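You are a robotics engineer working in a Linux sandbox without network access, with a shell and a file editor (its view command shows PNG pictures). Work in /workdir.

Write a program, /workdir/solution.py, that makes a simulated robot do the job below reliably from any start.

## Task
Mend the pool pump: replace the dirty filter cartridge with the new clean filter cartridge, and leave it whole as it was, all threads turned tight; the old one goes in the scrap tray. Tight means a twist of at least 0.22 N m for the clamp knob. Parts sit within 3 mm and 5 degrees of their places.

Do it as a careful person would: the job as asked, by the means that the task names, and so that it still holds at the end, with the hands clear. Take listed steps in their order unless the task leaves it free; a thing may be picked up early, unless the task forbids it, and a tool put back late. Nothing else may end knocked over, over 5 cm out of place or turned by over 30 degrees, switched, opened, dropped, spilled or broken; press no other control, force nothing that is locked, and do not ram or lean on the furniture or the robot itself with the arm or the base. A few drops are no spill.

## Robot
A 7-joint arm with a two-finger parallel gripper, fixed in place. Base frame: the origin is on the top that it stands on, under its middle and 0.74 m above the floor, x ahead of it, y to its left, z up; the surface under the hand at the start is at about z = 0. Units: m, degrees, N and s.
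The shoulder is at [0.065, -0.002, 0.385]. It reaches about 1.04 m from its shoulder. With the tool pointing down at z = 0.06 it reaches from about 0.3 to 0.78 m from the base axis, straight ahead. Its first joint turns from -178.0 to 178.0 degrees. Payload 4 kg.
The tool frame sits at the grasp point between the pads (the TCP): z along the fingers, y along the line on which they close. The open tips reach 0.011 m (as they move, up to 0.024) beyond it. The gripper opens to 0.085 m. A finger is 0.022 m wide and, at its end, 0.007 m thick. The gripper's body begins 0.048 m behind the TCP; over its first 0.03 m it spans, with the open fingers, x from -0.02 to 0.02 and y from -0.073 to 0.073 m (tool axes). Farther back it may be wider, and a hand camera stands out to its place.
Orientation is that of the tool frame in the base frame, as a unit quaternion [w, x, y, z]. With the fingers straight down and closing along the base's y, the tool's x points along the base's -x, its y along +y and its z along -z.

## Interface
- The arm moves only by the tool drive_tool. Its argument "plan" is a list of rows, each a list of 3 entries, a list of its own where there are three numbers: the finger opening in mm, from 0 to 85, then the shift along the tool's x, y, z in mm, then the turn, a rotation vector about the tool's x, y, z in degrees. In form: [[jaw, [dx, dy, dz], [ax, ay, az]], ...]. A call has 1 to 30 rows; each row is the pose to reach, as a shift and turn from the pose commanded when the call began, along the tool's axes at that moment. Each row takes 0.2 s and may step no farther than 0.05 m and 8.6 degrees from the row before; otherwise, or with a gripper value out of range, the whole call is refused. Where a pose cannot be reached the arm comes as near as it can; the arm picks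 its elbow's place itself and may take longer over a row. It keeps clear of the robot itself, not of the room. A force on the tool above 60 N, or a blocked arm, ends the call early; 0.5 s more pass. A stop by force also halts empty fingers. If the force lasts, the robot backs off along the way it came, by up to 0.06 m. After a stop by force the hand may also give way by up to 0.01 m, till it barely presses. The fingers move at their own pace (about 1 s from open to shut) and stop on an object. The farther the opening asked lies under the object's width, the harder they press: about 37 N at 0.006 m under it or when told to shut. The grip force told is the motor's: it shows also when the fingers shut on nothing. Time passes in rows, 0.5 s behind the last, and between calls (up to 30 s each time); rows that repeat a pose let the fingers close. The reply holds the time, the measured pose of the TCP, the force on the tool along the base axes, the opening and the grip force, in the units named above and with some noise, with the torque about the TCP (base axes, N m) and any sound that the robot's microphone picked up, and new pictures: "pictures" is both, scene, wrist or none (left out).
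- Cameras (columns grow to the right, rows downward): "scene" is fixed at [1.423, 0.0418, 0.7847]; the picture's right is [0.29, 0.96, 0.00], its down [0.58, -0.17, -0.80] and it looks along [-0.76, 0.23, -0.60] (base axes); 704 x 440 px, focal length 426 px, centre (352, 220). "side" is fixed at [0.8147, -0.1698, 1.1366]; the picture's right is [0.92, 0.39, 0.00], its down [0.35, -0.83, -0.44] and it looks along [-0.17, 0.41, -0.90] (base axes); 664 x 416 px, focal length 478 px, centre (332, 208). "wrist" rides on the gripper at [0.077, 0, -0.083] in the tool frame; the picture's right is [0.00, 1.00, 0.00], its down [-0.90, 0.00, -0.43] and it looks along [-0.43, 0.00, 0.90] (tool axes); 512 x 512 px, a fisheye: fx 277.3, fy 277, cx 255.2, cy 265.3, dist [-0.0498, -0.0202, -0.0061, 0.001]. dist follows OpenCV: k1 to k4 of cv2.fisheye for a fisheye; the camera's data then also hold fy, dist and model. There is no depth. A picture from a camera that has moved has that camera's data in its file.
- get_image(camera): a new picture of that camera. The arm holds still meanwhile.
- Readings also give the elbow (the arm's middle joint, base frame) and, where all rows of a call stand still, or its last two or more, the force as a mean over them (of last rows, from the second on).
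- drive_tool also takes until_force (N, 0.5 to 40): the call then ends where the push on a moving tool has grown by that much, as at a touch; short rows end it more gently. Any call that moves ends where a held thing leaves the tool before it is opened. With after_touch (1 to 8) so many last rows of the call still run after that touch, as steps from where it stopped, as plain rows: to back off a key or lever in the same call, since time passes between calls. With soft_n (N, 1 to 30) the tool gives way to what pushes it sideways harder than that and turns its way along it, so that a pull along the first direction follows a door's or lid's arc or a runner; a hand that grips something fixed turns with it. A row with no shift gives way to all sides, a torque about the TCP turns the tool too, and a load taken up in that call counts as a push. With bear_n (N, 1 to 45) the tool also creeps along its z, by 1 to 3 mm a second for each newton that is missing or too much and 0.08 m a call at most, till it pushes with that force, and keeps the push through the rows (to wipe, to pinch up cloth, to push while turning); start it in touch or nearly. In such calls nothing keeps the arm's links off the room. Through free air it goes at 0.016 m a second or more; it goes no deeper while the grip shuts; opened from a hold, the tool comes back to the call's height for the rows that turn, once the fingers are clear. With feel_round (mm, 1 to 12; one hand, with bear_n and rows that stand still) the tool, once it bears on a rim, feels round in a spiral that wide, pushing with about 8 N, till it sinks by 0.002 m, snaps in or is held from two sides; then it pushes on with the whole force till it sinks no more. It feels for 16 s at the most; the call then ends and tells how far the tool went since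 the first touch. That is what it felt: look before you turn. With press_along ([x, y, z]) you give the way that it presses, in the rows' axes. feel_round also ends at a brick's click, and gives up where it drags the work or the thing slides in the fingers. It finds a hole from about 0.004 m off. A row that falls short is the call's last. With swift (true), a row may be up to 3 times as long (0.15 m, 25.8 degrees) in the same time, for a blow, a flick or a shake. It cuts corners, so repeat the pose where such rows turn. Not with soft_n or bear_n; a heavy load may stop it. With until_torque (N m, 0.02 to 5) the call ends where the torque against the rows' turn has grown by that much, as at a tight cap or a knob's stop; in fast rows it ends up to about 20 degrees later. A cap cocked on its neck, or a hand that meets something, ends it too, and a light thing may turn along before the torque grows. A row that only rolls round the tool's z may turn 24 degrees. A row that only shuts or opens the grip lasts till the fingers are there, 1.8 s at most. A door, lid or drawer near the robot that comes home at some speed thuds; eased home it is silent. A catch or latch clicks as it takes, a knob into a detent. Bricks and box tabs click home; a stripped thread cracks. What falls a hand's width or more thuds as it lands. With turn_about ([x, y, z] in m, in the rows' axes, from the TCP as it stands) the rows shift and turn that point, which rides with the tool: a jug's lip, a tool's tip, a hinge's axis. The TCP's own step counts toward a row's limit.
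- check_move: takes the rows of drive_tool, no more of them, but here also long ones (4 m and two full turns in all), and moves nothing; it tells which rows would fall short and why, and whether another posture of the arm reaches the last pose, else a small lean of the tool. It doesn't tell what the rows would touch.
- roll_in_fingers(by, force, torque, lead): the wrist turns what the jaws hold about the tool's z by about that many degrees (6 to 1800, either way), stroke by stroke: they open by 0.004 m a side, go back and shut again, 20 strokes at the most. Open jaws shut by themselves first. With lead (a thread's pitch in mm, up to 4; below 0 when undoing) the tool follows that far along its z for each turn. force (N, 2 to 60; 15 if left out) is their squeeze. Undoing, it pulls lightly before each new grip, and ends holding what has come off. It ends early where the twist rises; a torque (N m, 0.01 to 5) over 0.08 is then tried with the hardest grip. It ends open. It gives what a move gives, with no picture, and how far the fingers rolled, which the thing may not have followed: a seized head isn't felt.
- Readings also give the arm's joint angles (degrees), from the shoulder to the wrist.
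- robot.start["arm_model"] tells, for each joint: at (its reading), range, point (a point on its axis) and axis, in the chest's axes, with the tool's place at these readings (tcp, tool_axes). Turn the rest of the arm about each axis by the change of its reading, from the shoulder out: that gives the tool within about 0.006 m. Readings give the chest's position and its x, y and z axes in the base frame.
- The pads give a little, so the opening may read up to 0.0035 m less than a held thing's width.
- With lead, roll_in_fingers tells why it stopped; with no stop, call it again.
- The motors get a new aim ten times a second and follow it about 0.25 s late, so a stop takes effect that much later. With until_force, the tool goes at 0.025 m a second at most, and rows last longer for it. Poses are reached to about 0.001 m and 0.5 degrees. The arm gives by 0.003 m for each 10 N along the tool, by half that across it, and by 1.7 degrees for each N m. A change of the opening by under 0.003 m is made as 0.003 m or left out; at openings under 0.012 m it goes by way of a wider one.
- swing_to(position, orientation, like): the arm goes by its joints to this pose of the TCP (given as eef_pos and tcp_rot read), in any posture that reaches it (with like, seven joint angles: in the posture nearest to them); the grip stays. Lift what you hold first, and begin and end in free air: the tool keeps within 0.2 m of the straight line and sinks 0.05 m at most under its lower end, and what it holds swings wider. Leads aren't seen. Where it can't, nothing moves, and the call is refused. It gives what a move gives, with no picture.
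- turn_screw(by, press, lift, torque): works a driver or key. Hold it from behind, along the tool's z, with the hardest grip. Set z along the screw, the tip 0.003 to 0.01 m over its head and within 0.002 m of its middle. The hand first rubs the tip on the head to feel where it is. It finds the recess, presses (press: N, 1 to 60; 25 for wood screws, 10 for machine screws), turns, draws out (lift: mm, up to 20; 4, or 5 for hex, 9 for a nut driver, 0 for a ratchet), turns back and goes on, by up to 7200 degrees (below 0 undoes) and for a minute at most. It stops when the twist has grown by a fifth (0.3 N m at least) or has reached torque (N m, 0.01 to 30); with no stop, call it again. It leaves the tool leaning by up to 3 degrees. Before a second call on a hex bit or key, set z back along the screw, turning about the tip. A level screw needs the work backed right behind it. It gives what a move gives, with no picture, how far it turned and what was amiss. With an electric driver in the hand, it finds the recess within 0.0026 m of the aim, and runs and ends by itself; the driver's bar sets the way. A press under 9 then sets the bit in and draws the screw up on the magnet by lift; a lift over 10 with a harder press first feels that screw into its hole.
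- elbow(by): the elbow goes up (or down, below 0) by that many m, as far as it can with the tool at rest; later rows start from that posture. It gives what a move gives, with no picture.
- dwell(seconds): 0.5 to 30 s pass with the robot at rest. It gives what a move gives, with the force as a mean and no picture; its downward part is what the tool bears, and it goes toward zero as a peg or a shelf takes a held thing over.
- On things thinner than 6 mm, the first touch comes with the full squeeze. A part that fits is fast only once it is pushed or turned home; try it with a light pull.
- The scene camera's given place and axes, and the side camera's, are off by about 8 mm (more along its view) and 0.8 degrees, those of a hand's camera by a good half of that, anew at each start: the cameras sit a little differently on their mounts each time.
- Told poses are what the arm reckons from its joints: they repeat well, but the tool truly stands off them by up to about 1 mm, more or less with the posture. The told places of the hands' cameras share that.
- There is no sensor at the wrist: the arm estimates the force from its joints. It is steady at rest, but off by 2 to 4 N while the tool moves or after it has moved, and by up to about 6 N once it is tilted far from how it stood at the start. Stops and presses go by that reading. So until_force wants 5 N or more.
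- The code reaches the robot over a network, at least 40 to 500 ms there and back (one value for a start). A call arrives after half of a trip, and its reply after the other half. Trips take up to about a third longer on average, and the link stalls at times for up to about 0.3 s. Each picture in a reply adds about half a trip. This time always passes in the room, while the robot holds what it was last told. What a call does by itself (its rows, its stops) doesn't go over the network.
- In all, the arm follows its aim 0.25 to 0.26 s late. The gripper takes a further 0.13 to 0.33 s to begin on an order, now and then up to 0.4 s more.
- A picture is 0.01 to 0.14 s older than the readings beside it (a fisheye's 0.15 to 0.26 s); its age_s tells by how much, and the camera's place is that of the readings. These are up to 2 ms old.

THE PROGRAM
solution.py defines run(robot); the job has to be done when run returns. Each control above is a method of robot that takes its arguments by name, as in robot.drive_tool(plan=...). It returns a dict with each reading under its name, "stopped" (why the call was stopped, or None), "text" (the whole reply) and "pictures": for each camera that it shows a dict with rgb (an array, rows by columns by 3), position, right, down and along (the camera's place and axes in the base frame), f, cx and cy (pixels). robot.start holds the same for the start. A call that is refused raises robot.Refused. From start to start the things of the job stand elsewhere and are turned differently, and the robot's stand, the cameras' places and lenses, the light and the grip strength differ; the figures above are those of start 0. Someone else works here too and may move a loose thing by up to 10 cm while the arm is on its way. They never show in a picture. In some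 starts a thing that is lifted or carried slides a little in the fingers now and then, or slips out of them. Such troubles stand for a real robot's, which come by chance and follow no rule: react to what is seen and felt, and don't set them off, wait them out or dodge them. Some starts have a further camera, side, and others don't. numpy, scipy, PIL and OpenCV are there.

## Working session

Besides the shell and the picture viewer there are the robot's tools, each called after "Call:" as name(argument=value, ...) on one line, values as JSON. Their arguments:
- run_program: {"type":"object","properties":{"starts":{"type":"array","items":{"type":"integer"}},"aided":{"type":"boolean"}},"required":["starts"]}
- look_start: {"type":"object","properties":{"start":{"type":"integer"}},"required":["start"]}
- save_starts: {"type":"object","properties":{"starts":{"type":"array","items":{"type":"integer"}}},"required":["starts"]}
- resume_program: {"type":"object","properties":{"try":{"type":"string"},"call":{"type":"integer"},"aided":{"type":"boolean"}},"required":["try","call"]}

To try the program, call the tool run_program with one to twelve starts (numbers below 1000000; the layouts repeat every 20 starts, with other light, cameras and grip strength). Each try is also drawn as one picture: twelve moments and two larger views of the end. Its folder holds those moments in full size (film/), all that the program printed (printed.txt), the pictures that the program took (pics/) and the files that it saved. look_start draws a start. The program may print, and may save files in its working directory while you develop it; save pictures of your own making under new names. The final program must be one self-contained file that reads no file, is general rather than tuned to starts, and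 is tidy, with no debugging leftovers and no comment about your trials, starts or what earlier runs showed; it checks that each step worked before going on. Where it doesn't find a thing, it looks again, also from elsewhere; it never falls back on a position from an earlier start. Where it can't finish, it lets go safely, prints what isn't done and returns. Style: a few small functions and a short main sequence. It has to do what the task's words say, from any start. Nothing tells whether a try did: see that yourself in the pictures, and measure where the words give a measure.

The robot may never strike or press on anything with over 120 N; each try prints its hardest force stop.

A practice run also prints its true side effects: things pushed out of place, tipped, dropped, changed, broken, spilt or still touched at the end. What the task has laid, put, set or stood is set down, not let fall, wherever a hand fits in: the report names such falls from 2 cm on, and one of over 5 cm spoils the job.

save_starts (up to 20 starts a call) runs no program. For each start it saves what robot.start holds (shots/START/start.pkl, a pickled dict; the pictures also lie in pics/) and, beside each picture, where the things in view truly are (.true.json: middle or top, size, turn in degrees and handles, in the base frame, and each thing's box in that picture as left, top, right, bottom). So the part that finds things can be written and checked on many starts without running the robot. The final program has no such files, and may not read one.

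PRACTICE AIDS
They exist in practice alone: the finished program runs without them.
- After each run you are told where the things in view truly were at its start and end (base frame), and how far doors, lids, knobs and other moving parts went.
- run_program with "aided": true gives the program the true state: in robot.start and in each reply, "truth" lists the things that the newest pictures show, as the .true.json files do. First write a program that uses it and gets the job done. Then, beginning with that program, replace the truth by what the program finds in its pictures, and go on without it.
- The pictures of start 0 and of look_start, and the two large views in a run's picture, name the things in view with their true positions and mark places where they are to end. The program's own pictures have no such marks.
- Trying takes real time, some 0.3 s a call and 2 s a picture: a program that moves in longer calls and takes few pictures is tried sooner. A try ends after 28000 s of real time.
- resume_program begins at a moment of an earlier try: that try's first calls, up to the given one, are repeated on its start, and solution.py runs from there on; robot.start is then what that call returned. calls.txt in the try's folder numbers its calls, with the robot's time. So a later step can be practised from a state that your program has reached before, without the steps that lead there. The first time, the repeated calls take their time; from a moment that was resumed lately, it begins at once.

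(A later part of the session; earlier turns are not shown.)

View /workdir/v/m.jpg

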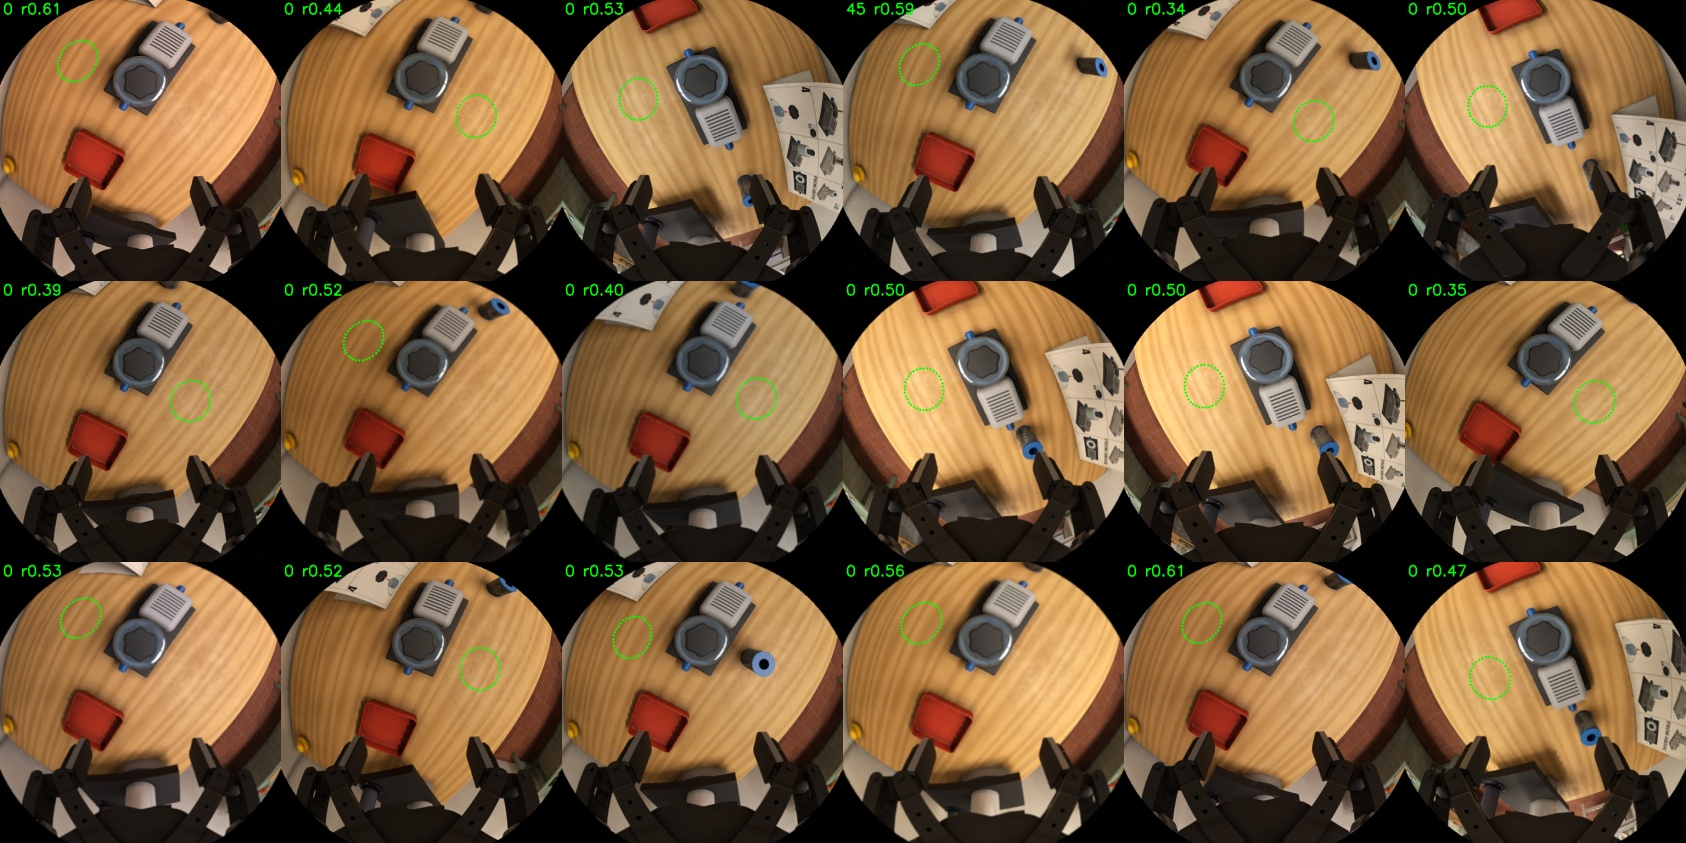

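```bash
cd /workdir; wc -l dev/s2.py dev/tail.py; cat dev/s2.py
```

```text
  643 dev/s2.py
   50 dev/tail.py
  693 total
"""Replaces the filter cartridge of the pool pump.

Lengths are in metres, angles in degrees and places in the base frame, with the table at z = 0.
The place of a part is the middle of its foot.
"""
from dataclasses import dataclass, replace

import cv2
import numpy as np
from scipy.optimize import least_squares
from scipy.spatial.transform import Rotation

UP = np.array([0., 0., 1.])
SHOULDER = np.array([.06, 0.])
CAMERA_REACH = .077             # how far the hand camera stands out from the tool's axis
TRAVEL = .312                   # tool height at which a held part clears the pump's rod
SURVEY = .40                    # tool height for a wide view
WOOD = np.array([175, 125, 69])  # the table's colour, which serves as white balance
STROKE = 280.                   # the wrist's roll in one stroke at the knob
THREAD = 6 * 360.               # the knob's way on its thread
TIGHT = .4                      # N m to be read at the knob: the 0.22 asked plus the reading's noise
TRIES = 6


class Setback(Exception):
    """A step has not worked and may be tried again."""


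# ---------------------------------------------------------------- what the things look like

FAR, NEAR, ALL = 1, -1, 0


@dataclass(frozen=True)
class Shape:
    name: str
    bands: tuple            # rings that find it: tone, z, inner radius, outer radius, weight
    rims: tuple = ()        # circles that measure it: z, radius, the half that is seen as an edge
    outward: tuple = ()     # the change of colour across its rims, where that is known
    lobes: float = 0.       # depth of six lobes on the rims
    grip: float = 0.        # height of the grasp point over its foot
    width: float = 0.       # width between the pads
    seat: float = 0.        # height of its foot on the pump
    lead_in: float = 0.     # how far over the seat it may first touch the pump


KNOB = Shape("clamp knob", (("dark", .02, 0, .018, 1), ("dark", .02, .03, .038, -1)),
             ((.0219, .0222, FAR),), outward=(.6, .6, .6), lobes=.0016,
             grip=.024, width=.045, seat=.16, lead_in=.011)
DOME = Shape("filter dome", (("blue", .115, .006, .019, .8), ("blue", .09, .006, .019, .4), ("blue", .103, .026, .034, -1)),
             ((.1157, .0188, ALL), (.1157, .0045, ALL)),
             grip=.114, width=.037, seat=.045, lead_in=.041)
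CLEAN = Shape("clean cartridge", (("blue", .095, .015, .025, 1), ("blue", .095, .031, .038, -1), ("blue", .095, 0, .009, -.3)),
              ((.0956, .0268, FAR), (.0936, .027, NEAR), (.0956, .0118, ALL)),
              grip=.096, width=.053, seat=.03, lead_in=.014)
DIRTY = replace(CLEAN, name="dirty cartridge", grip=.098,
                bands=(("slate", .095, .015, .025, 1), ("slate", .095, .031, .038, -1)))
PUMP = replace(KNOB, name="pump", bands=(("dark", .016, 0, .016, .5), ("dark", .016, .032, .06, -.5),
                                         ("cool", -.04, 0, .042, .7), ("cool", -.04, .06, .09, -.7),
                                         ("wood", -.04, 0, .04, -.5)))
BOWL = Shape("pump's bowl", (("pale", .059, .045, .051, 1), ("pale", .059, .036, .043, -1)),
             ((.058, .0452, ALL), (.0596, .0516, FAR)))
ROD = Shape("pump's rod", (("blue", .16, .008, .017, 1), ("blue", .16, .024, .032, -1), ("blue", .168, 0, .003, -.3)),
            ((.17, .004, FAR),), outward=(-.7, 0, .7))
TRAY = Shape("scrap tray", (("red", .02, 0, .07, 1), ("wood", .02, 0, .07, -1), ("red", .02, .11, .13, -1)))
TRAY_FLOOR = .004
ON_THREAD = .1675               # height of the knob's foot where its thread begins


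# ---------------------------------------------------------------- geometry

def at(xy, z):
    return np.array([xy[0], xy[1], z])


def apart(a, b):
    return np.linalg.norm(np.asarray(a)[..., :2] - np.asarray(b)[..., :2], axis=-1)


def radius(p):
    return apart(p, SHOULDER)


def heading(p):
    return np.degrees(np.arctan2(p[1] - SHOULDER[1], p[0] - SHOULDER[0]))


def towards(angle):
    return np.stack([np.cos(np.radians(angle)), np.sin(np.radians(angle)), 0. * angle], -1)


def polar(r, angle, z):
    return at(SHOULDER, z) + r * towards(angle)


def tool_axes(azimuth, tilt):
    """Fingers down, the camera towards the azimuth, the tips tilted that way."""
    return Rotation.from_euler("ZYX", [azimuth, -tilt, 180], degrees=True).as_matrix()


def tilt_for(p):
    """The least tilt with which the hand reaches a place."""
    return np.degrees(np.arcsin((radius(p) - np.clip(radius(p), .265, .68)) / .31))


def grid(middle, span, step):
    k = np.arange(-int(span / step), int(span / step) + 1) * step
    return middle + np.stack(np.meshgrid(k, k, [0.], indexing="ij"), -1)[:, :, 0]


def ramp(x, zero, one):
    return np.clip((x - zero) / (one - zero), 0, 1)


# ---------------------------------------------------------------- seeing

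def tones(rgb):
    """The balanced picture, and for each tone how much every pixel has of it."""
    def ratios(picture):
        r, g, b = np.moveaxis(picture, 2, 0)
        blue, red = (b - r) / (b + r + 10), (r - g) / (r + g + 10)
        return blue, red, ramp(blue, -.17, -.25) * ramp(red, .29, .24)

    rgb = cv2.GaussianBlur(rgb.astype("f4"), (0, 0), .7)
    table = ratios(rgb)[2] > .9
    if table.mean() > .05:
        rgb = rgb * WOOD / np.median(rgb[table], axis=0)
    rgb = rgb.astype("f4")
    blue, red, wood = ratios(rgb)
    light = rgb.mean(2) / WOOD.mean()
    grey = ramp(blue, -.22, -.14) * ramp(blue, .04, 0)
    cool = ramp(blue, -.02, .02) * ramp(light, .15, .25)
    return {"rgb": rgb / WOOD.mean(), "wood": wood, "red": ramp(red, .32, .4), "blue": cool * ramp(blue, .17, .3),
            "cool": cool, "slate": cool * ramp(blue, .27, .17),
            "dark": grey * ramp(light, .9, .7) * (light > .05), "pale": grey * ramp(light, .55, .75)}


def camera_axes(picture):
    return np.array([picture[axis] for axis in ("right", "down", "along")], float)


class View:
    """A picture and its camera, corrected by the error of its mount (a shift and a turn)."""

    def __init__(self, picture, mount=np.zeros(6)):
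        self.picture = picture
        self.tones = tones(picture["rgb"])
        self.remount(mount)

    def remount(self, mount):
        told = camera_axes(self.picture)
        self.eye = self.picture["position"] + mount[:3] @ told
        self.axes = Rotation.from_rotvec(mount[3:]).as_matrix() @ told
        return self

    def rays(self, points):
        return (points - self.eye) @ self.axes.T

    def onto(self, rays, z):
        way = rays @ self.axes
        return self.eye + way * ((z - self.eye[2]) / way[:, 2:])

    def pixels(self, points):
        c, q = self.picture, self.rays(points)
        off = np.hypot(q[..., 0], q[..., 1]) + 1e-9
        t = np.minimum(np.arctan2(off, q[..., 2]), 1.4)
        k = (t * np.polyval([*c["dist"][::-1], 1], t * t) if "dist" in c else np.tan(t)) / off
        return c["cx"] + c["f"] * k * q[..., 0], c["cy"] + c.get("fy", c["f"]) * k * q[..., 1]

    def sample(self, tone, points):
        u, v = self.pixels(points)
        return cv2.remap(self.tones[tone].astype("f4"), u.astype("f4"), v.astype("f4"), cv2.INTER_LINEAR)

    def ring_mean(self, tone, places, inner, outer):
        r = apart(grid(0, outer, places[1, 0, 0] - places[0, 0, 0]), (0, 0))
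        ring = ((r >= inner) & (r <= outer)).astype("f4")
        return cv2.filter2D(self.sample(tone, places), -1, ring / ring.sum(), borderType=cv2.BORDER_REPLICATE)

    def likeness(self, shape, places):
        return sum(weight * self.ring_mean(tone, places + z * UP, inner, outer)
                   for tone, z, inner, outer, weight in shape.bands)


def rim_radius(shape, r, angle, phase):
    return r + shape.lobes * np.cos(np.radians(6 * (angle - phase)))


def edges(view, shape, pose, reach):
    """For each rim, the rays to the edges near it; and the number of edges sought. A pose is x, y, z, phase."""
    found, sought = [], 0
    for z, r, half in shape.rims:
        angle = np.linspace(0, 360, max(24, int(r * 3500)), endpoint=False)
        out = towards(angle)
        rim = pose[:3] + z * UP + out * rim_radius(shape, r, angle, pose[3])[:, None]
        seen = half * np.sum(out * (rim - view.eye), axis=1) >= 0
        if seen.any():
            lines = rim[seen, None] + np.maximum(np.arange(-reach, reach, .0002), -r)[:, None] * out[seen, None]
            colour = view.sample("rgb", lines)
            change = colour[:, 6:] - colour[:, :-6]
            change = change @ shape.outward if shape.outward else np.linalg.norm(change, axis=2)
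            row, best = np.arange(seen.sum()), cv2.GaussianBlur(change, (7, 1), 0).argmax(1)
            clear = (change[row, best] > .04) & (best > 0) & (best < change.shape[1] - 1)
            found.append((view.rays(lines[row, best + 3][clear]), z, r))
            sought += len(row)
    return found, sought


def misfit(view, shape, found, pose):
    """How many millimetres each edge lies outside its rim."""
    gaps = []
    for rays, z, r in found:
        x, y, _ = (view.onto(rays, pose[2] + z) - pose[:3]).T
        gaps.append(np.hypot(x, y) - rim_radius(shape, r, np.degrees(np.arctan2(y, x)), pose[3]))
    return np.concatenate(gaps) * 1000


def solve(errors, start, scale=.3):
    return least_squares(errors, start, loss="cauchy", f_scale=scale, x_scale="jac", max_nfev=40).x


def refine(view, shape, pose, free):
    """The pose moved, in its free entries, onto the edges; and the share of the rims that agree with it."""
    moves = np.eye(4)[list(free)]
    for reach in (.005, .003, .002):
        found, sought = edges(view, shape, pose, reach)
        if sum(len(rays) for rays, _, _ in found) < 10:
            return pose, 0.
        pose = pose + solve(lambda x: misfit(view, shape, found, pose + x @ moves), np.zeros(len(moves)), reach * 150) @ moves
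    return pose, np.sum(np.abs(misfit(view, shape, found, pose)) < .7) / sought


def fit(view, shape, starts, free):
    phases, free = ((0, 20, 40), (*free, 3)) if shape.lobes else ((0,), free)
    return max((refine(view, shape, np.append(start, phase), free) for start in starts for phase in phases),
               key=lambda result: result[1])


def candidates(view, shape, near, span, step=.002):
    """The likeliest places of a thing that stands as high as `near`, the best first."""
    places = grid(near, span + .04, step)
    score = view.likeness(shape, places)
    score[(apart(places, near) > span) | (radius(places) < .16) | (radius(places) > .86)] = 0
    for _ in range(3):
        best = np.unravel_index(score.argmax(), score.shape)
        if score[best] > .35:
            yield places[best]
        score[apart(places, places[best]) < .04] = 0


def locate(view, shape, near, span):
    """The measured place of a thing that stands about as high as `near`, or None."""
    for place in candidates(view, shape, near, span):
        if not shape.rims:
            return place
        for free, enough in (((0, 1), .65), ((0, 1, 2), .7)):
            pose, share = fit(view, shape, [place], free)
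            if share > enough and -.02 < pose[2] - near[2] < .05:
                return pose[:3]
    return None


def mount_error(views, near):
    """The error of the hand camera's mount that makes all views agree on the knob, and the knob's place."""
    poses = [fit(view, KNOB, [near, *candidates(view, PUMP, near, .03)], (0, 1, 2))[0] for view in views]
    x = np.concatenate([np.zeros(6), near[:2], poses[0][3:]])
    for reach, scale in ((.004, 2), (.003, .5), (.002, .3)):
        found = [edges(view, KNOB, pose, reach)[0] for view, pose in zip(views, poses)]

        def errors(x):
            pose = np.insert(x[6:], 2, KNOB.seat)
            return np.concatenate([misfit(view.remount(x[:6]), KNOB, rims, pose) for view, rims in zip(views, found)]
                                  + [x[:6] / .02])

        x = solve(errors, x, scale)
        poses = [np.insert(x[6:], 2, KNOB.seat)] * len(views)
    if min(refine(view.remount(x[:6]), KNOB, poses[0], (3,))[1] for view in views) < .7:
        raise Setback("the views of the knob do not agree")
    return x[:6], poses[0][:3]


# ---------------------------------------------------------------- moving

class Hand:
    """The tool, moved round the shoulder. Its turn is the azimuth of its camera less its heading."""

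    def __init__(self, robot):
        self.robot, self.opening, self.tilt = robot, .085, 0.
        self.held, self.hold = None, None       # the part carried, and its place in the tool's axes
        self.mount = np.zeros(6)
        self.read(robot.start)
        self.reset_aim()
        camera = robot.get_image(camera="wrist")["pictures"]["wrist"]
        self.stand_off = camera_axes(camera) @ (camera["position"] - self.place)

    def read(self, reply):
        self.place, self.width = np.array(reply["eef_pos"], float), reply["grip_width"]
        self.axes = Rotation.from_quat(np.roll(reply["tcp_rot"], -1)).as_matrix()
        self.twist, self.wrist = reply["moment"][2], reply["joint angles"][6]
        return reply["stopped"]

    def reset_aim(self):
        self.aim, self.aim_axes = self.place, self.axes
        turn = np.degrees(np.arctan2(self.axes[1, 0], self.axes[0, 0])) - heading(self.place)
        self.turn = self.wrist + (turn - self.wrist + 180) % 360 - 180

    def drive(self, poses, **limits):
        """Runs through the poses; True if one of the limits ended that early."""
        for first in range(0, len(poses), 30):
            rows = poses[first:first + 30]
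            plan = [[self.opening * 1000, ((place - self.aim) @ self.aim_axes * 1000).tolist(),
                     Rotation.from_matrix(self.aim_axes.T @ axes).as_rotvec(degrees=True).tolist()]
                    for place, axes in rows]
            stopped = self.read(self.robot.drive_tool(plan=plan, **limits)) or ""
            short = not stopped and np.linalg.norm(self.place - rows[-1][0]) > .005
            if stopped or short or "bear_n" in limits:
                self.reset_aim()
            else:
                self.aim, self.aim_axes = rows[-1]
            if self.held and ("left the tool" in stopped or self.width < self.held.width - .007):
                lost, self.held = self.held, None
                raise Setback(f"the {lost.name} slipped out of the fingers")
            if (stopped or short) and not limits:
                raise Setback("the arm did not get where it was sent")
            if stopped:
                return True
        return False

    def go(self, goal, turn=None, tilt=None, step=.035, **limits):
        here = np.array([radius(self.aim), heading(self.aim), self.aim[2], self.turn, self.tilt])
        self.turn, self.tilt = self.turn if turn is None else turn, self.tilt if tilt is None else tilt
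        there = np.array([radius(goal), heading(goal), goal[2], self.turn, self.tilt])
        out, around, up, rolled, tilted = np.abs(there - here)
        length = np.linalg.norm([out, np.radians(around) * max(here[0], there[0]), up])
        rows = int(max(length / step, np.hypot(around + rolled, tilted) / 7.5)) + 1
        return self.drive([(polar(r, angle, z), tool_axes(angle + turn, tilt))
                           for r, angle, z, turn, tilt in np.linspace(here, there, rows + 1)[1:]], **limits)

    def rise(self):
        if self.aim[2] < TRAVEL - .005:
            self.go(at(self.aim, TRAVEL), step=.025)

    def travel(self, goal, turn=0., tilt=None):
        """To a place above the things, by way of the travel height."""
        self.rise()
        self.go(goal, turn, tilt)
        self.aim = self.aim + .4 * (self.place - self.aim)      # stops leave the aim a little off

    def roll(self, turn, rate=23.5, **limits):
        angles = np.linspace(0, self.turn - turn, int(abs(self.turn - turn) / rate) + 2)[1:]
        self.turn = turn
        return self.drive([(self.aim, self.aim_axes @ Rotation.from_euler("z", angle, degrees=True).as_matrix())
                           for angle in angles], **limits)

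    def open(self, opening=.085):
        self.held = None
        if opening != self.opening:
            self.opening = opening
            self.drive([(self.aim, self.aim_axes)])

    def close(self, part):
        self.open(part.width - .015)
        if abs(self.width - part.width) > .005:
            raise Setback(f"the fingers did not close on the {part.name}")

    def feel_down(self):
        """Bears on the held part and feels round till it drops into its seat."""
        self.drive([(self.aim, self.aim_axes)] * 3, bear_n=8, feel_round=4, press_along=(-UP @ self.aim_axes).tolist())

    def look(self):
        self.read(self.robot.dwell(seconds=.5))     # a picture is older than its readings
        camera = self.robot.get_image(camera="wrist")["pictures"]["wrist"]
        return View({**camera, "position": self.place + self.stand_off @ camera_axes(camera)}, self.mount)

    def take_hold(self, part, place):
        """Measures where a part that was just gripped at `place` sits between the fingers."""
        pose, share = fit(self.look(), part, [place], (0, 1))
        self.held, self.hold = part, ((pose[:3] if share > .5 else place) - self.place) @ self.axes

    def held_place(self):
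        """Where the held part is, measured anew, as it may have slid down between the fingers."""
        view = self.look()
        place = self.place + self.axes @ self.hold
        pose, share = fit(view, self.held, [place - slide * UP for slide in np.arange(0, .021, .004)], (2,))
        return pose[:3] if share > .3 else place


# ---------------------------------------------------------------- handling

class Bench:
    """The hand, and where the things were last seen."""

    def __init__(self, robot):
        self.robot, self.hand = robot, Hand(robot)
        self.pump, self.places, self.view = None, {}, None
        self.middle = heading(self.hand.place)

    def look_down_on(self, place, z=TRAVEL):
        r = radius(place)
        stand = polar(max(r - CAMERA_REACH - .005, min(r, .26)), heading(place), z)
        self.hand.travel(stand, tilt=None if self.hand.held else tilt_for(stand))
        self.view = self.hand.look()
        return self.view

    def wide_views(self):
        yield View(self.robot.get_image(camera="scene")["pictures"]["scene"])
        for r, angle in ((.5, 0), (.7, 0), (.5, -30), (.5, 30), (.35, 0)):
            yield self.look_down_on(polar(r, self.middle + angle, 0), SURVEY)

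    def guesses(self, shape):
        if shape in self.places:
            yield self.places[shape]
        if self.pump is not None and (shape.seat or shape in (BOWL, ROD)):
            yield at(self.pump, shape.seat)
        for view in self.wide_views():
            yield from candidates(view, shape, at(SHOULDER, KNOB.seat if shape is PUMP else 0), .86, .004)

    def find(self, shape):
        """The thing's place, measured from above; where it is not as last seen, it is sought from elsewhere."""
        for guess in self.guesses(shape):
            place = locate(self.look_down_on(guess), shape, guess, .13)
            if place is not None:
                self.places[shape] = place
                return place
        raise Setback(f"the {shape.name} is nowhere to be seen")

    def on_pump(self, place):
        return apart(place, self.pump) < .02 and place[2] > .02

    def seated(self, part, place):
        return self.on_pump(place) and abs(place[2] - part.seat) < .005

    def bare_spot(self):
        """A roomy place on the table near the pump, from the last view."""
        places = grid(self.pump, .4, .005)
        bare = self.view.ring_mean("wood", places, 0, .008) > .7
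        room = cv2.distanceTransform(bare.astype("u1"), cv2.DIST_L2, 5) * .005
        score = np.minimum(room, .11) - .2 * apart(places, self.pump) - (np.abs(radius(places) - .47) > .14)
        best = np.unravel_index(score.argmax(), score.shape)
        if room[best] < .06:
            raise Setback("there is no room on the table")
        return places[best]

    def clear_turn(self, grasp):
        """The least turn that keeps the fingers and the camera over bare table at this grasp point."""
        corners = np.array([[(0, -.07, 0), (0, .07, 0)] + [(x, y, -.07) for x in (.08, .12) for y in (-.03, .03)]])

        def merit(turn):
            return self.view.sample("wood", grasp + corners @ tool_axes(heading(grasp) + turn, 0).T).mean() - abs(turn) / 1000

        return max((0, 45, -45, 90, -90, 135, -135), key=merit)

    def pick(self, part, place, tilt):
        hand, grasp = self.hand, place + part.grip * UP
        hand.open()
        hand.travel(at(place, TRAVEL), 0 if tilt or self.on_pump(place) else self.clear_turn(grasp), tilt)
        hand.go(at(place, grasp[2] + .06), step=.025)
        for gap in (.06, 0):
            place = locate(hand.look(), part, place, .012)
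            if place is None or apart(place, hand.place) > (.006 if gap else .003):
                raise Setback(f"the {part.name} has moved")
            if gap and hand.go(place + part.grip * UP, step=.005, until_force=6):
                raise Setback(f"the fingers met something on the way to the {part.name}")
        hand.close(part)
        hand.take_hold(part, place)
        hand.go(hand.aim + .03 * UP, step=.008)

    def lower(self, goal, turn=0., lead_in=0.):
        """Brings the held part down on the goal till it touches; how far it then still is above it."""
        hand = self.hand
        hand.travel(at(goal, TRAVEL), turn)
        tool = goal - hand.axes @ hand.hold
        hand.go(tool + (lead_in + .025) * UP, step=.02)
        hand.go(tool - .006 * UP, step=.004, until_force=6)
        return hand.held_place()[2] - goal[2]

    def let_go(self, place):
        self.places[self.hand.held] = place
        self.hand.open(self.hand.held.width + .025)
        self.hand.rise()

    def set_down(self, goal):
        hand = self.hand
        if self.lower(goal, 0 if hand.tilt or goal[2] else self.clear_turn(goal + hand.held.grip * UP)) > .006:
            raise Setback(f"the {hand.held.name} met something on the way down")
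        self.let_go(goal)

    def insert(self, target, z, play):
        """Brings the held part down over the rod till its foot is within `play` of the height z."""
        hand = self.hand
        self.pump = self.find(target)
        gap = self.lower(at(self.pump, z), lead_in=hand.held.lead_in)
        for _ in range(2):
            if gap > play:
                hand.feel_down()
                gap = hand.held_place()[2] - z
        if gap > play:
            raise Setback(f"the {hand.held.name} does not go home")

    def stroke(self, z, by, rate=23.5, **limits):
        """Grips the knob, whose foot is at z, and turns it: counter-clockwise if `by` is above 0."""
        hand = self.hand
        hand.open(KNOB.width + .016)
        hand.roll(-by / 2)
        hand.go(at(self.pump, z + KNOB.grip), tilt=0., step=.015)
        hand.close(KNOB)
        return hand.roll(by / 2, rate, **limits)

    def free_hand(self):
        """Sets down what the hand holds and takes it clear of everything."""
        for _ in range(3):
            try:
                if self.hand.held:
                    self.look_down_on(self.pump, SURVEY)
                    self.set_down(self.bare_spot())
                self.hand.open()
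                return self.hand.rise()
            except (Setback, self.robot.Refused) as setback:
                print(f"While freeing the hand: {setback}.")


# ---------------------------------------------------------------- the job
# A step returns True once it sees that its work is done; till then it does that work and is called again.

def find_pump(bench):
    hand, knob = bench.hand, bench.find(PUMP)
    views = [bench.view]
    for turn, z, back in ((0, SURVEY, 1), (-110, .225, 1), (0, .225, 1), (110, .225, 1), (0, .225, 0)):
        hand.go(at(knob, z) - back * CAMERA_REACH * towards(heading(knob) + turn), turn, 0.)
        views.append(hand.look())
    hand.mount, knob = mount_error(views, at(knob, KNOB.seat))
    bench.pump, bench.middle = at(knob, 0), heading(knob)
    return True


def remove_knob(bench):
    hand, place = bench.hand, bench.find(KNOB)
    if not bench.on_pump(place):
        return True
    spot, bench.pump = bench.bare_spot(), at(place, 0)
    hand.go(at(place, .225))
    for turned in np.arange(STROKE, 1.6 * THREAD, STROKE):
        z = np.interp(turned - STROKE, (0, THREAD), (KNOB.seat, ON_THREAD))
        bench.stroke(z, STROKE)
        if turned > THREAD and not hand.go(hand.aim + .012 * UP, step=.002, until_force=5):
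            hand.take_hold(KNOB, hand.place - KNOB.grip * UP)
            return bench.set_down(spot)
    raise Setback("the knob does not come off")


def remove_dome(bench):
    place = bench.find(DOME)
    if not bench.on_pump(place):
        return True
    spot = bench.bare_spot()
    bench.pick(DOME, place, 0.)
    bench.set_down(spot)


def scrap_dirty_cartridge(bench):
    tray = bench.find(TRAY)
    place = bench.find(DIRTY)
    if np.max(apart(place, tray)) < .05 and place[2] < .02:
        return True
    bench.pick(DIRTY, place, tilt_for(tray) if bench.on_pump(place) else tilt_for(place))
    bench.set_down(at(bench.find(TRAY), TRAY_FLOOR))


def fit_part(bench, part):
    place = bench.find(part)
    if bench.seated(part, place):
        return True
    bench.pick(part, place, tilt_for(place))
    bench.insert(BOWL, part.seat, .004)
    bench.let_go(at(bench.pump, part.seat))


def start_knob(bench):
    hand, place = bench.hand, bench.find(KNOB)
    if bench.on_pump(place):
        return True
    bench.pick(KNOB, place, tilt_for(place))
    bench.insert(ROD, ON_THREAD, .0018)
    hand.held, bench.places[KNOB] = None, at(bench.pump, ON_THREAD)
    hand.go(hand.aim - .001 * UP)
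    hand.roll(-STROKE / 2)
    hand.open()


def tighten_knob(bench):
    hand, place = bench.hand, bench.find(KNOB)
    if not bench.on_pump(place):
        return start_knob(bench)
    bench.pump, snug, proofs = at(place, 0), False, 0
    hand.go(at(place, .225))
    for _ in range(20):
        z = KNOB.seat + .001
        snug = bench.stroke(z, -40, rate=3, until_torque=.5) if snug else bench.stroke(z, -STROKE, until_torque=.3)
        loaded = hand.twist
        hand.open(KNOB.width + .016)
        proofs += loaded - hand.twist >= TIGHT
        if proofs == 2:
            return knob_is_down(bench)
    raise Setback("the knob does not get tight")


def knob_is_down(bench):
    """Whether the knob sits on the dome: its height follows from a slanted view and one from above."""
    slanted = bench.hand.look()
    bench.places[KNOB] = at(bench.pump, KNOB.seat)
    pose, share = fit(slanted, KNOB, [bench.find(KNOB)], (2,))
    return share > .5 and abs(pose[2] - KNOB.seat) < .002


STEPS = (("find the pump", find_pump),
         ("unscrew the clamp knob", remove_knob),
         ("take the dome off", remove_dome),
         ("put the dirty cartridge in the scrap tray", scrap_dirty_cartridge),
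         ("fit the clean cartridge", lambda bench: fit_part(bench, CLEAN)),
         ("put the dome back", lambda bench: fit_part(bench, DOME)),
         ("set the knob on its thread", start_knob),
         ("turn the knob tight", tighten_knob))


def succeeds(step, bench):
    for _ in range(TRIES):
        try:
            if step(bench):
                return True
        except (Setback, bench.robot.Refused) as setback:
            print(f"Setback: {setback}.")
            bench.free_hand()
    return False


def run(robot):
    bench = Bench(robot)
    for number, (_, step) in enumerate(STEPS):
        if not succeeds(step, bench):
            print("Not done: " + "; ".join(words for words, _ in STEPS[number:]) + ".")
            break
    else:
        print("The clean cartridge is in, the knob is tight and the dirty cartridge is in the tray.")
    bench.free_hand()
```

```bash
cd /workdir; cat dev/tail.py; ls runs; ls dev
```

```text
# ---- practice-only tracing
import builtins as _b, pickle as _pk, traceback as _tb, time as _time
_T=[]; _V=[]; _now=[0.]
def _f(x):
    if isinstance(x,Shape): return x.name
    if isinstance(x,View): return 'v%s'%getattr(x,'n','')
    if isinstance(x,np.ndarray): return np.array2string(x*1000 if x.size<=6 else x.ravel()[:1],precision=1,suppress_small=True,separator=' ')
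    if isinstance(x,(list,tuple)): return '('+','.join(map(_f,x))+')'
    if isinstance(x,float): return '%.4g'%x
    if isinstance(x,(Hand,Bench)): return ''
    return str(x)
def _log(*a): _T.append('%6.1f '%_now[0]+' '.join(map(str,a)))
def print(*a): _log('PRINT',*a); _b.print('%.0fs'%_now[0],*a)
def _wrap(o,n,extra=None):
    g=o[n] if isinstance(o,dict) else getattr(o,n)
    def w(*a,**k):
        r=g(*a,**k); _log(n,*map(_f,a),k or '','->',_f(r),extra(a) if extra else ''); return r
    if isinstance(o,dict): o[n]=w
    else: setattr(o,n,w)
for _n in ('locate','mount_error'): _wrap(globals(),_n)
_fit=fit
def fit(v,s,st,fr):
    r=_fit(v,s,st,fr); _log('   fit',_f(v),s.name,fr,_f(r[0][:3]),'%.2f'%r[1]); return r
for _n in ('bare_spot','clear_turn','lower'): _wrap(Bench,_n)
_wrap(Bench,'stroke',lambda a:'turn %.0f Mz %.2f'%(a[0].hand.turn,a[0].hand.twist))
_wrap(Hand,'open',lambda a:'w %.1f Mz %.2f'%(a[0].width*1e3,a[0].twist))
_wrap(Hand,'take_hold',lambda a:_f(a[0].hold)); _wrap(Hand,'feel_down',lambda a:_f(a[0].place))
_wrap(Hand,'held_place',lambda a:'slide '+_f(a[0].place+a[0].axes@a[0].hold)+' err '+_f(a[0].place-a[0].aim))
_read=Hand.read
def _r(s,o):
    _now[0]=o['time']
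    if o['stopped']: _log('STOP',o['stopped'][:70],o['eef_pos'],o['ft_force'])
    for l in o['text'].split('\n'):
        if any(w in l for w in('thud','click','crack','sound')): _log('SOUND',l)
    return _read(s,o)
Hand.read=_r
_vi=View.__init__
def _v(s,p,m=np.zeros(6)):
    _vi(s,p,m); s.n=len(_V); _V.append(dict(pic={**p,'rgb':cv2.imencode('.png',p['rgb'])[1]},mount=m,t=_now[0]))
View.__init__=_v
_suc=succeeds
def succeeds(step,bench): _log('==== STEP',step.__name__); return _suc(step,bench)
_run=run
def run(robot):
    try: _run(robot)
    except Exception: print(_tb.format_exc())
    _b.print('end %.0fs'%_now[0],'feels',sum('feel_down' in l for l in _T))
    open('trace.txt','w').write('\n'.join(_T)); _pk.dump(_V,open('views.pkl','wb'))
002_start7
003_start7
004_start7
005_start7
006_start7
007_start0
007_start10
007_start13
007_start18
007_start2
007_start6
008_start1
008_start11
008_start12
008_start15
008_start16
008_start17
008_start19
008_start3
008_start4
008_start5
008_start8
008_start9
an1.py
ba.py
cam.py
col.py
e1.py
e2.py
e3.py
e4.py
e5.py
ev1.py
ev2.py
ev3.py
ev4.py
ev5.py
ev6.py
ev7.py
lib.py
m1.py
m2.py
mont.py
mont2.py
ov.py
s1.py
s2.py
t1.py
tail.py
vis.py
vis0.py
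```

```bash
cd /workdir; cat dev/s2.py dev/tail.py > solution.py; python -c "import solution"
```

```text
(no output)
```

Call:
run_program(starts=[20,21,34])

```text
start 20: the program ran to its end; ended at 780 s after 525 calls; force stops 0; side effects: none; picture: runs/009_start20/film.png
truly, at the start (base frame, m): clean filter cartridge middle [0.834, 0.209, 0.048], turned -107.0 degrees; filter dome middle [0.5, 0.275, 0.103], turned 0.0 degrees; clamp knob middle [0.5, 0.275, 0.172], turned 0.0 degrees; dirty filter cartridge middle [0.5, 0.275, 0.078], turned 0.0 degrees; scrap dish top [0.24, 0.275, 0.004], turned 0.0 degrees; pool pump middle [0.554, 0.275, 0.086], turned 0.0 degrees
truly, at the end (base frame, m): clean filter cartridge middle [0.5, 0.275, 0.078], turned -90.0 degrees; filter dome middle [0.5, 0.275, 0.103], turned -89.0 degrees; clamp knob middle [0.5, 0.275, 0.172], turned -108.0 degrees; dirty filter cartridge middle [0.243, 0.268, 0.052], turned 24.0 degrees; scrap dish top [0.24, 0.275, 0.004], turned 0.0 degrees; pool pump middle [0.553, 0.275, 0.086], turned 0.0 degrees; scrap tray middle [0.24, 0.275, 0.018], turned 0.0 degrees
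542s Setback: the knob does not get tight.
674s Setback: the knob does not get tight.
778s The clean cartridge is in, the knob is tight and the dirty cartridge is in the tray.
end 780s feels 0

start 21: the program ran to its end; ended at 1135 s after 642 calls; force stops 0; side effects: none; picture: runs/009_start21/film.png
truly, at the start (base frame, m): clean filter cartridge middle [0.749, -0.273, 0.048], turned 111.0 degrees; filter dome middle [0.513, -0.124, 0.103], turned -45.0 degrees; clamp knob middle [0.513, -0.124, 0.172], turned -45.0 degrees; dirty filter cartridge middle [0.513, -0.124, 0.078], turned -45.0 degrees; scrap dish top [0.329, 0.06, 0.004], turned -45.0 degrees; pool pump middle [0.551, -0.161, 0.086], turned -45.0 degrees
truly, at the end (base frame, m): clean filter cartridge middle [0.512, -0.124, 0.078], turned 118.0 degrees; filter dome middle [0.512, -0.124, 0.103], turned 46.0 degrees; clamp knob middle [0.512, -0.124, 0.172], turned -154.0 degrees; dirty filter cartridge middle [0.343, 0.063, 0.052], turned -17.0 degrees; scrap dish top [0.329, 0.06, 0.004], turned -45.0 degrees; pool pump middle [0.55, -0.162, 0.086], turned -45.0 degrees; scrap tray middle [0.329, 0.06, 0.018], turned -45.0 degrees
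662s Setback: the knob does not get tight.
826s Setback: the knob does not get tight.
999s Setback: the knob does not get tight.
1132s The clean cartridge is in, the knob is tight and the dirty cartridge is in the tray.
end 1135s feels 0

start 34: the program ran to its end; ended at 842 s after 555 calls; force stops 0; side effects: none; picture: runs/009_start34/film.png
truly, at the start (base frame, m): clean filter cartridge middle [0.749, -0.328, 0.048], turned 101.0 degrees; filter dome middle [0.513, -0.124, 0.103], turned -45.0 degrees; clamp knob middle [0.513, -0.124, 0.172], turned -45.0 degrees; dirty filter cartridge middle [0.513, -0.124, 0.078], turned -45.0 degrees; scrap dish top [0.329, 0.06, 0.004], turned -45.0 degrees
truly, at the end (base frame, m): clean filter cartridge middle [0.513, -0.123, 0.078], turned 111.0 degrees; filter dome middle [0.514, -0.124, 0.103], turned -46.0 degrees; clamp knob middle [0.513, -0.123, 0.172], turned -157.0 degrees; dirty filter cartridge middle [0.343, 0.064, 0.052], turned -17.0 degrees; scrap dish top [0.329, 0.06, 0.004], turned -45.0 degrees; pool pump middle [0.551, -0.161, 0.086], turned -46.0 degrees; scrap tray middle [0.329, 0.06, 0.018], turned -45.0 degrees
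563s Setback: the knob does not get tight.
700s Setback: the knob does not get tight.
840s The clean cartridge is in, the knob is tight and the dirty cartridge is in the tray.
end 842s feels 0
```

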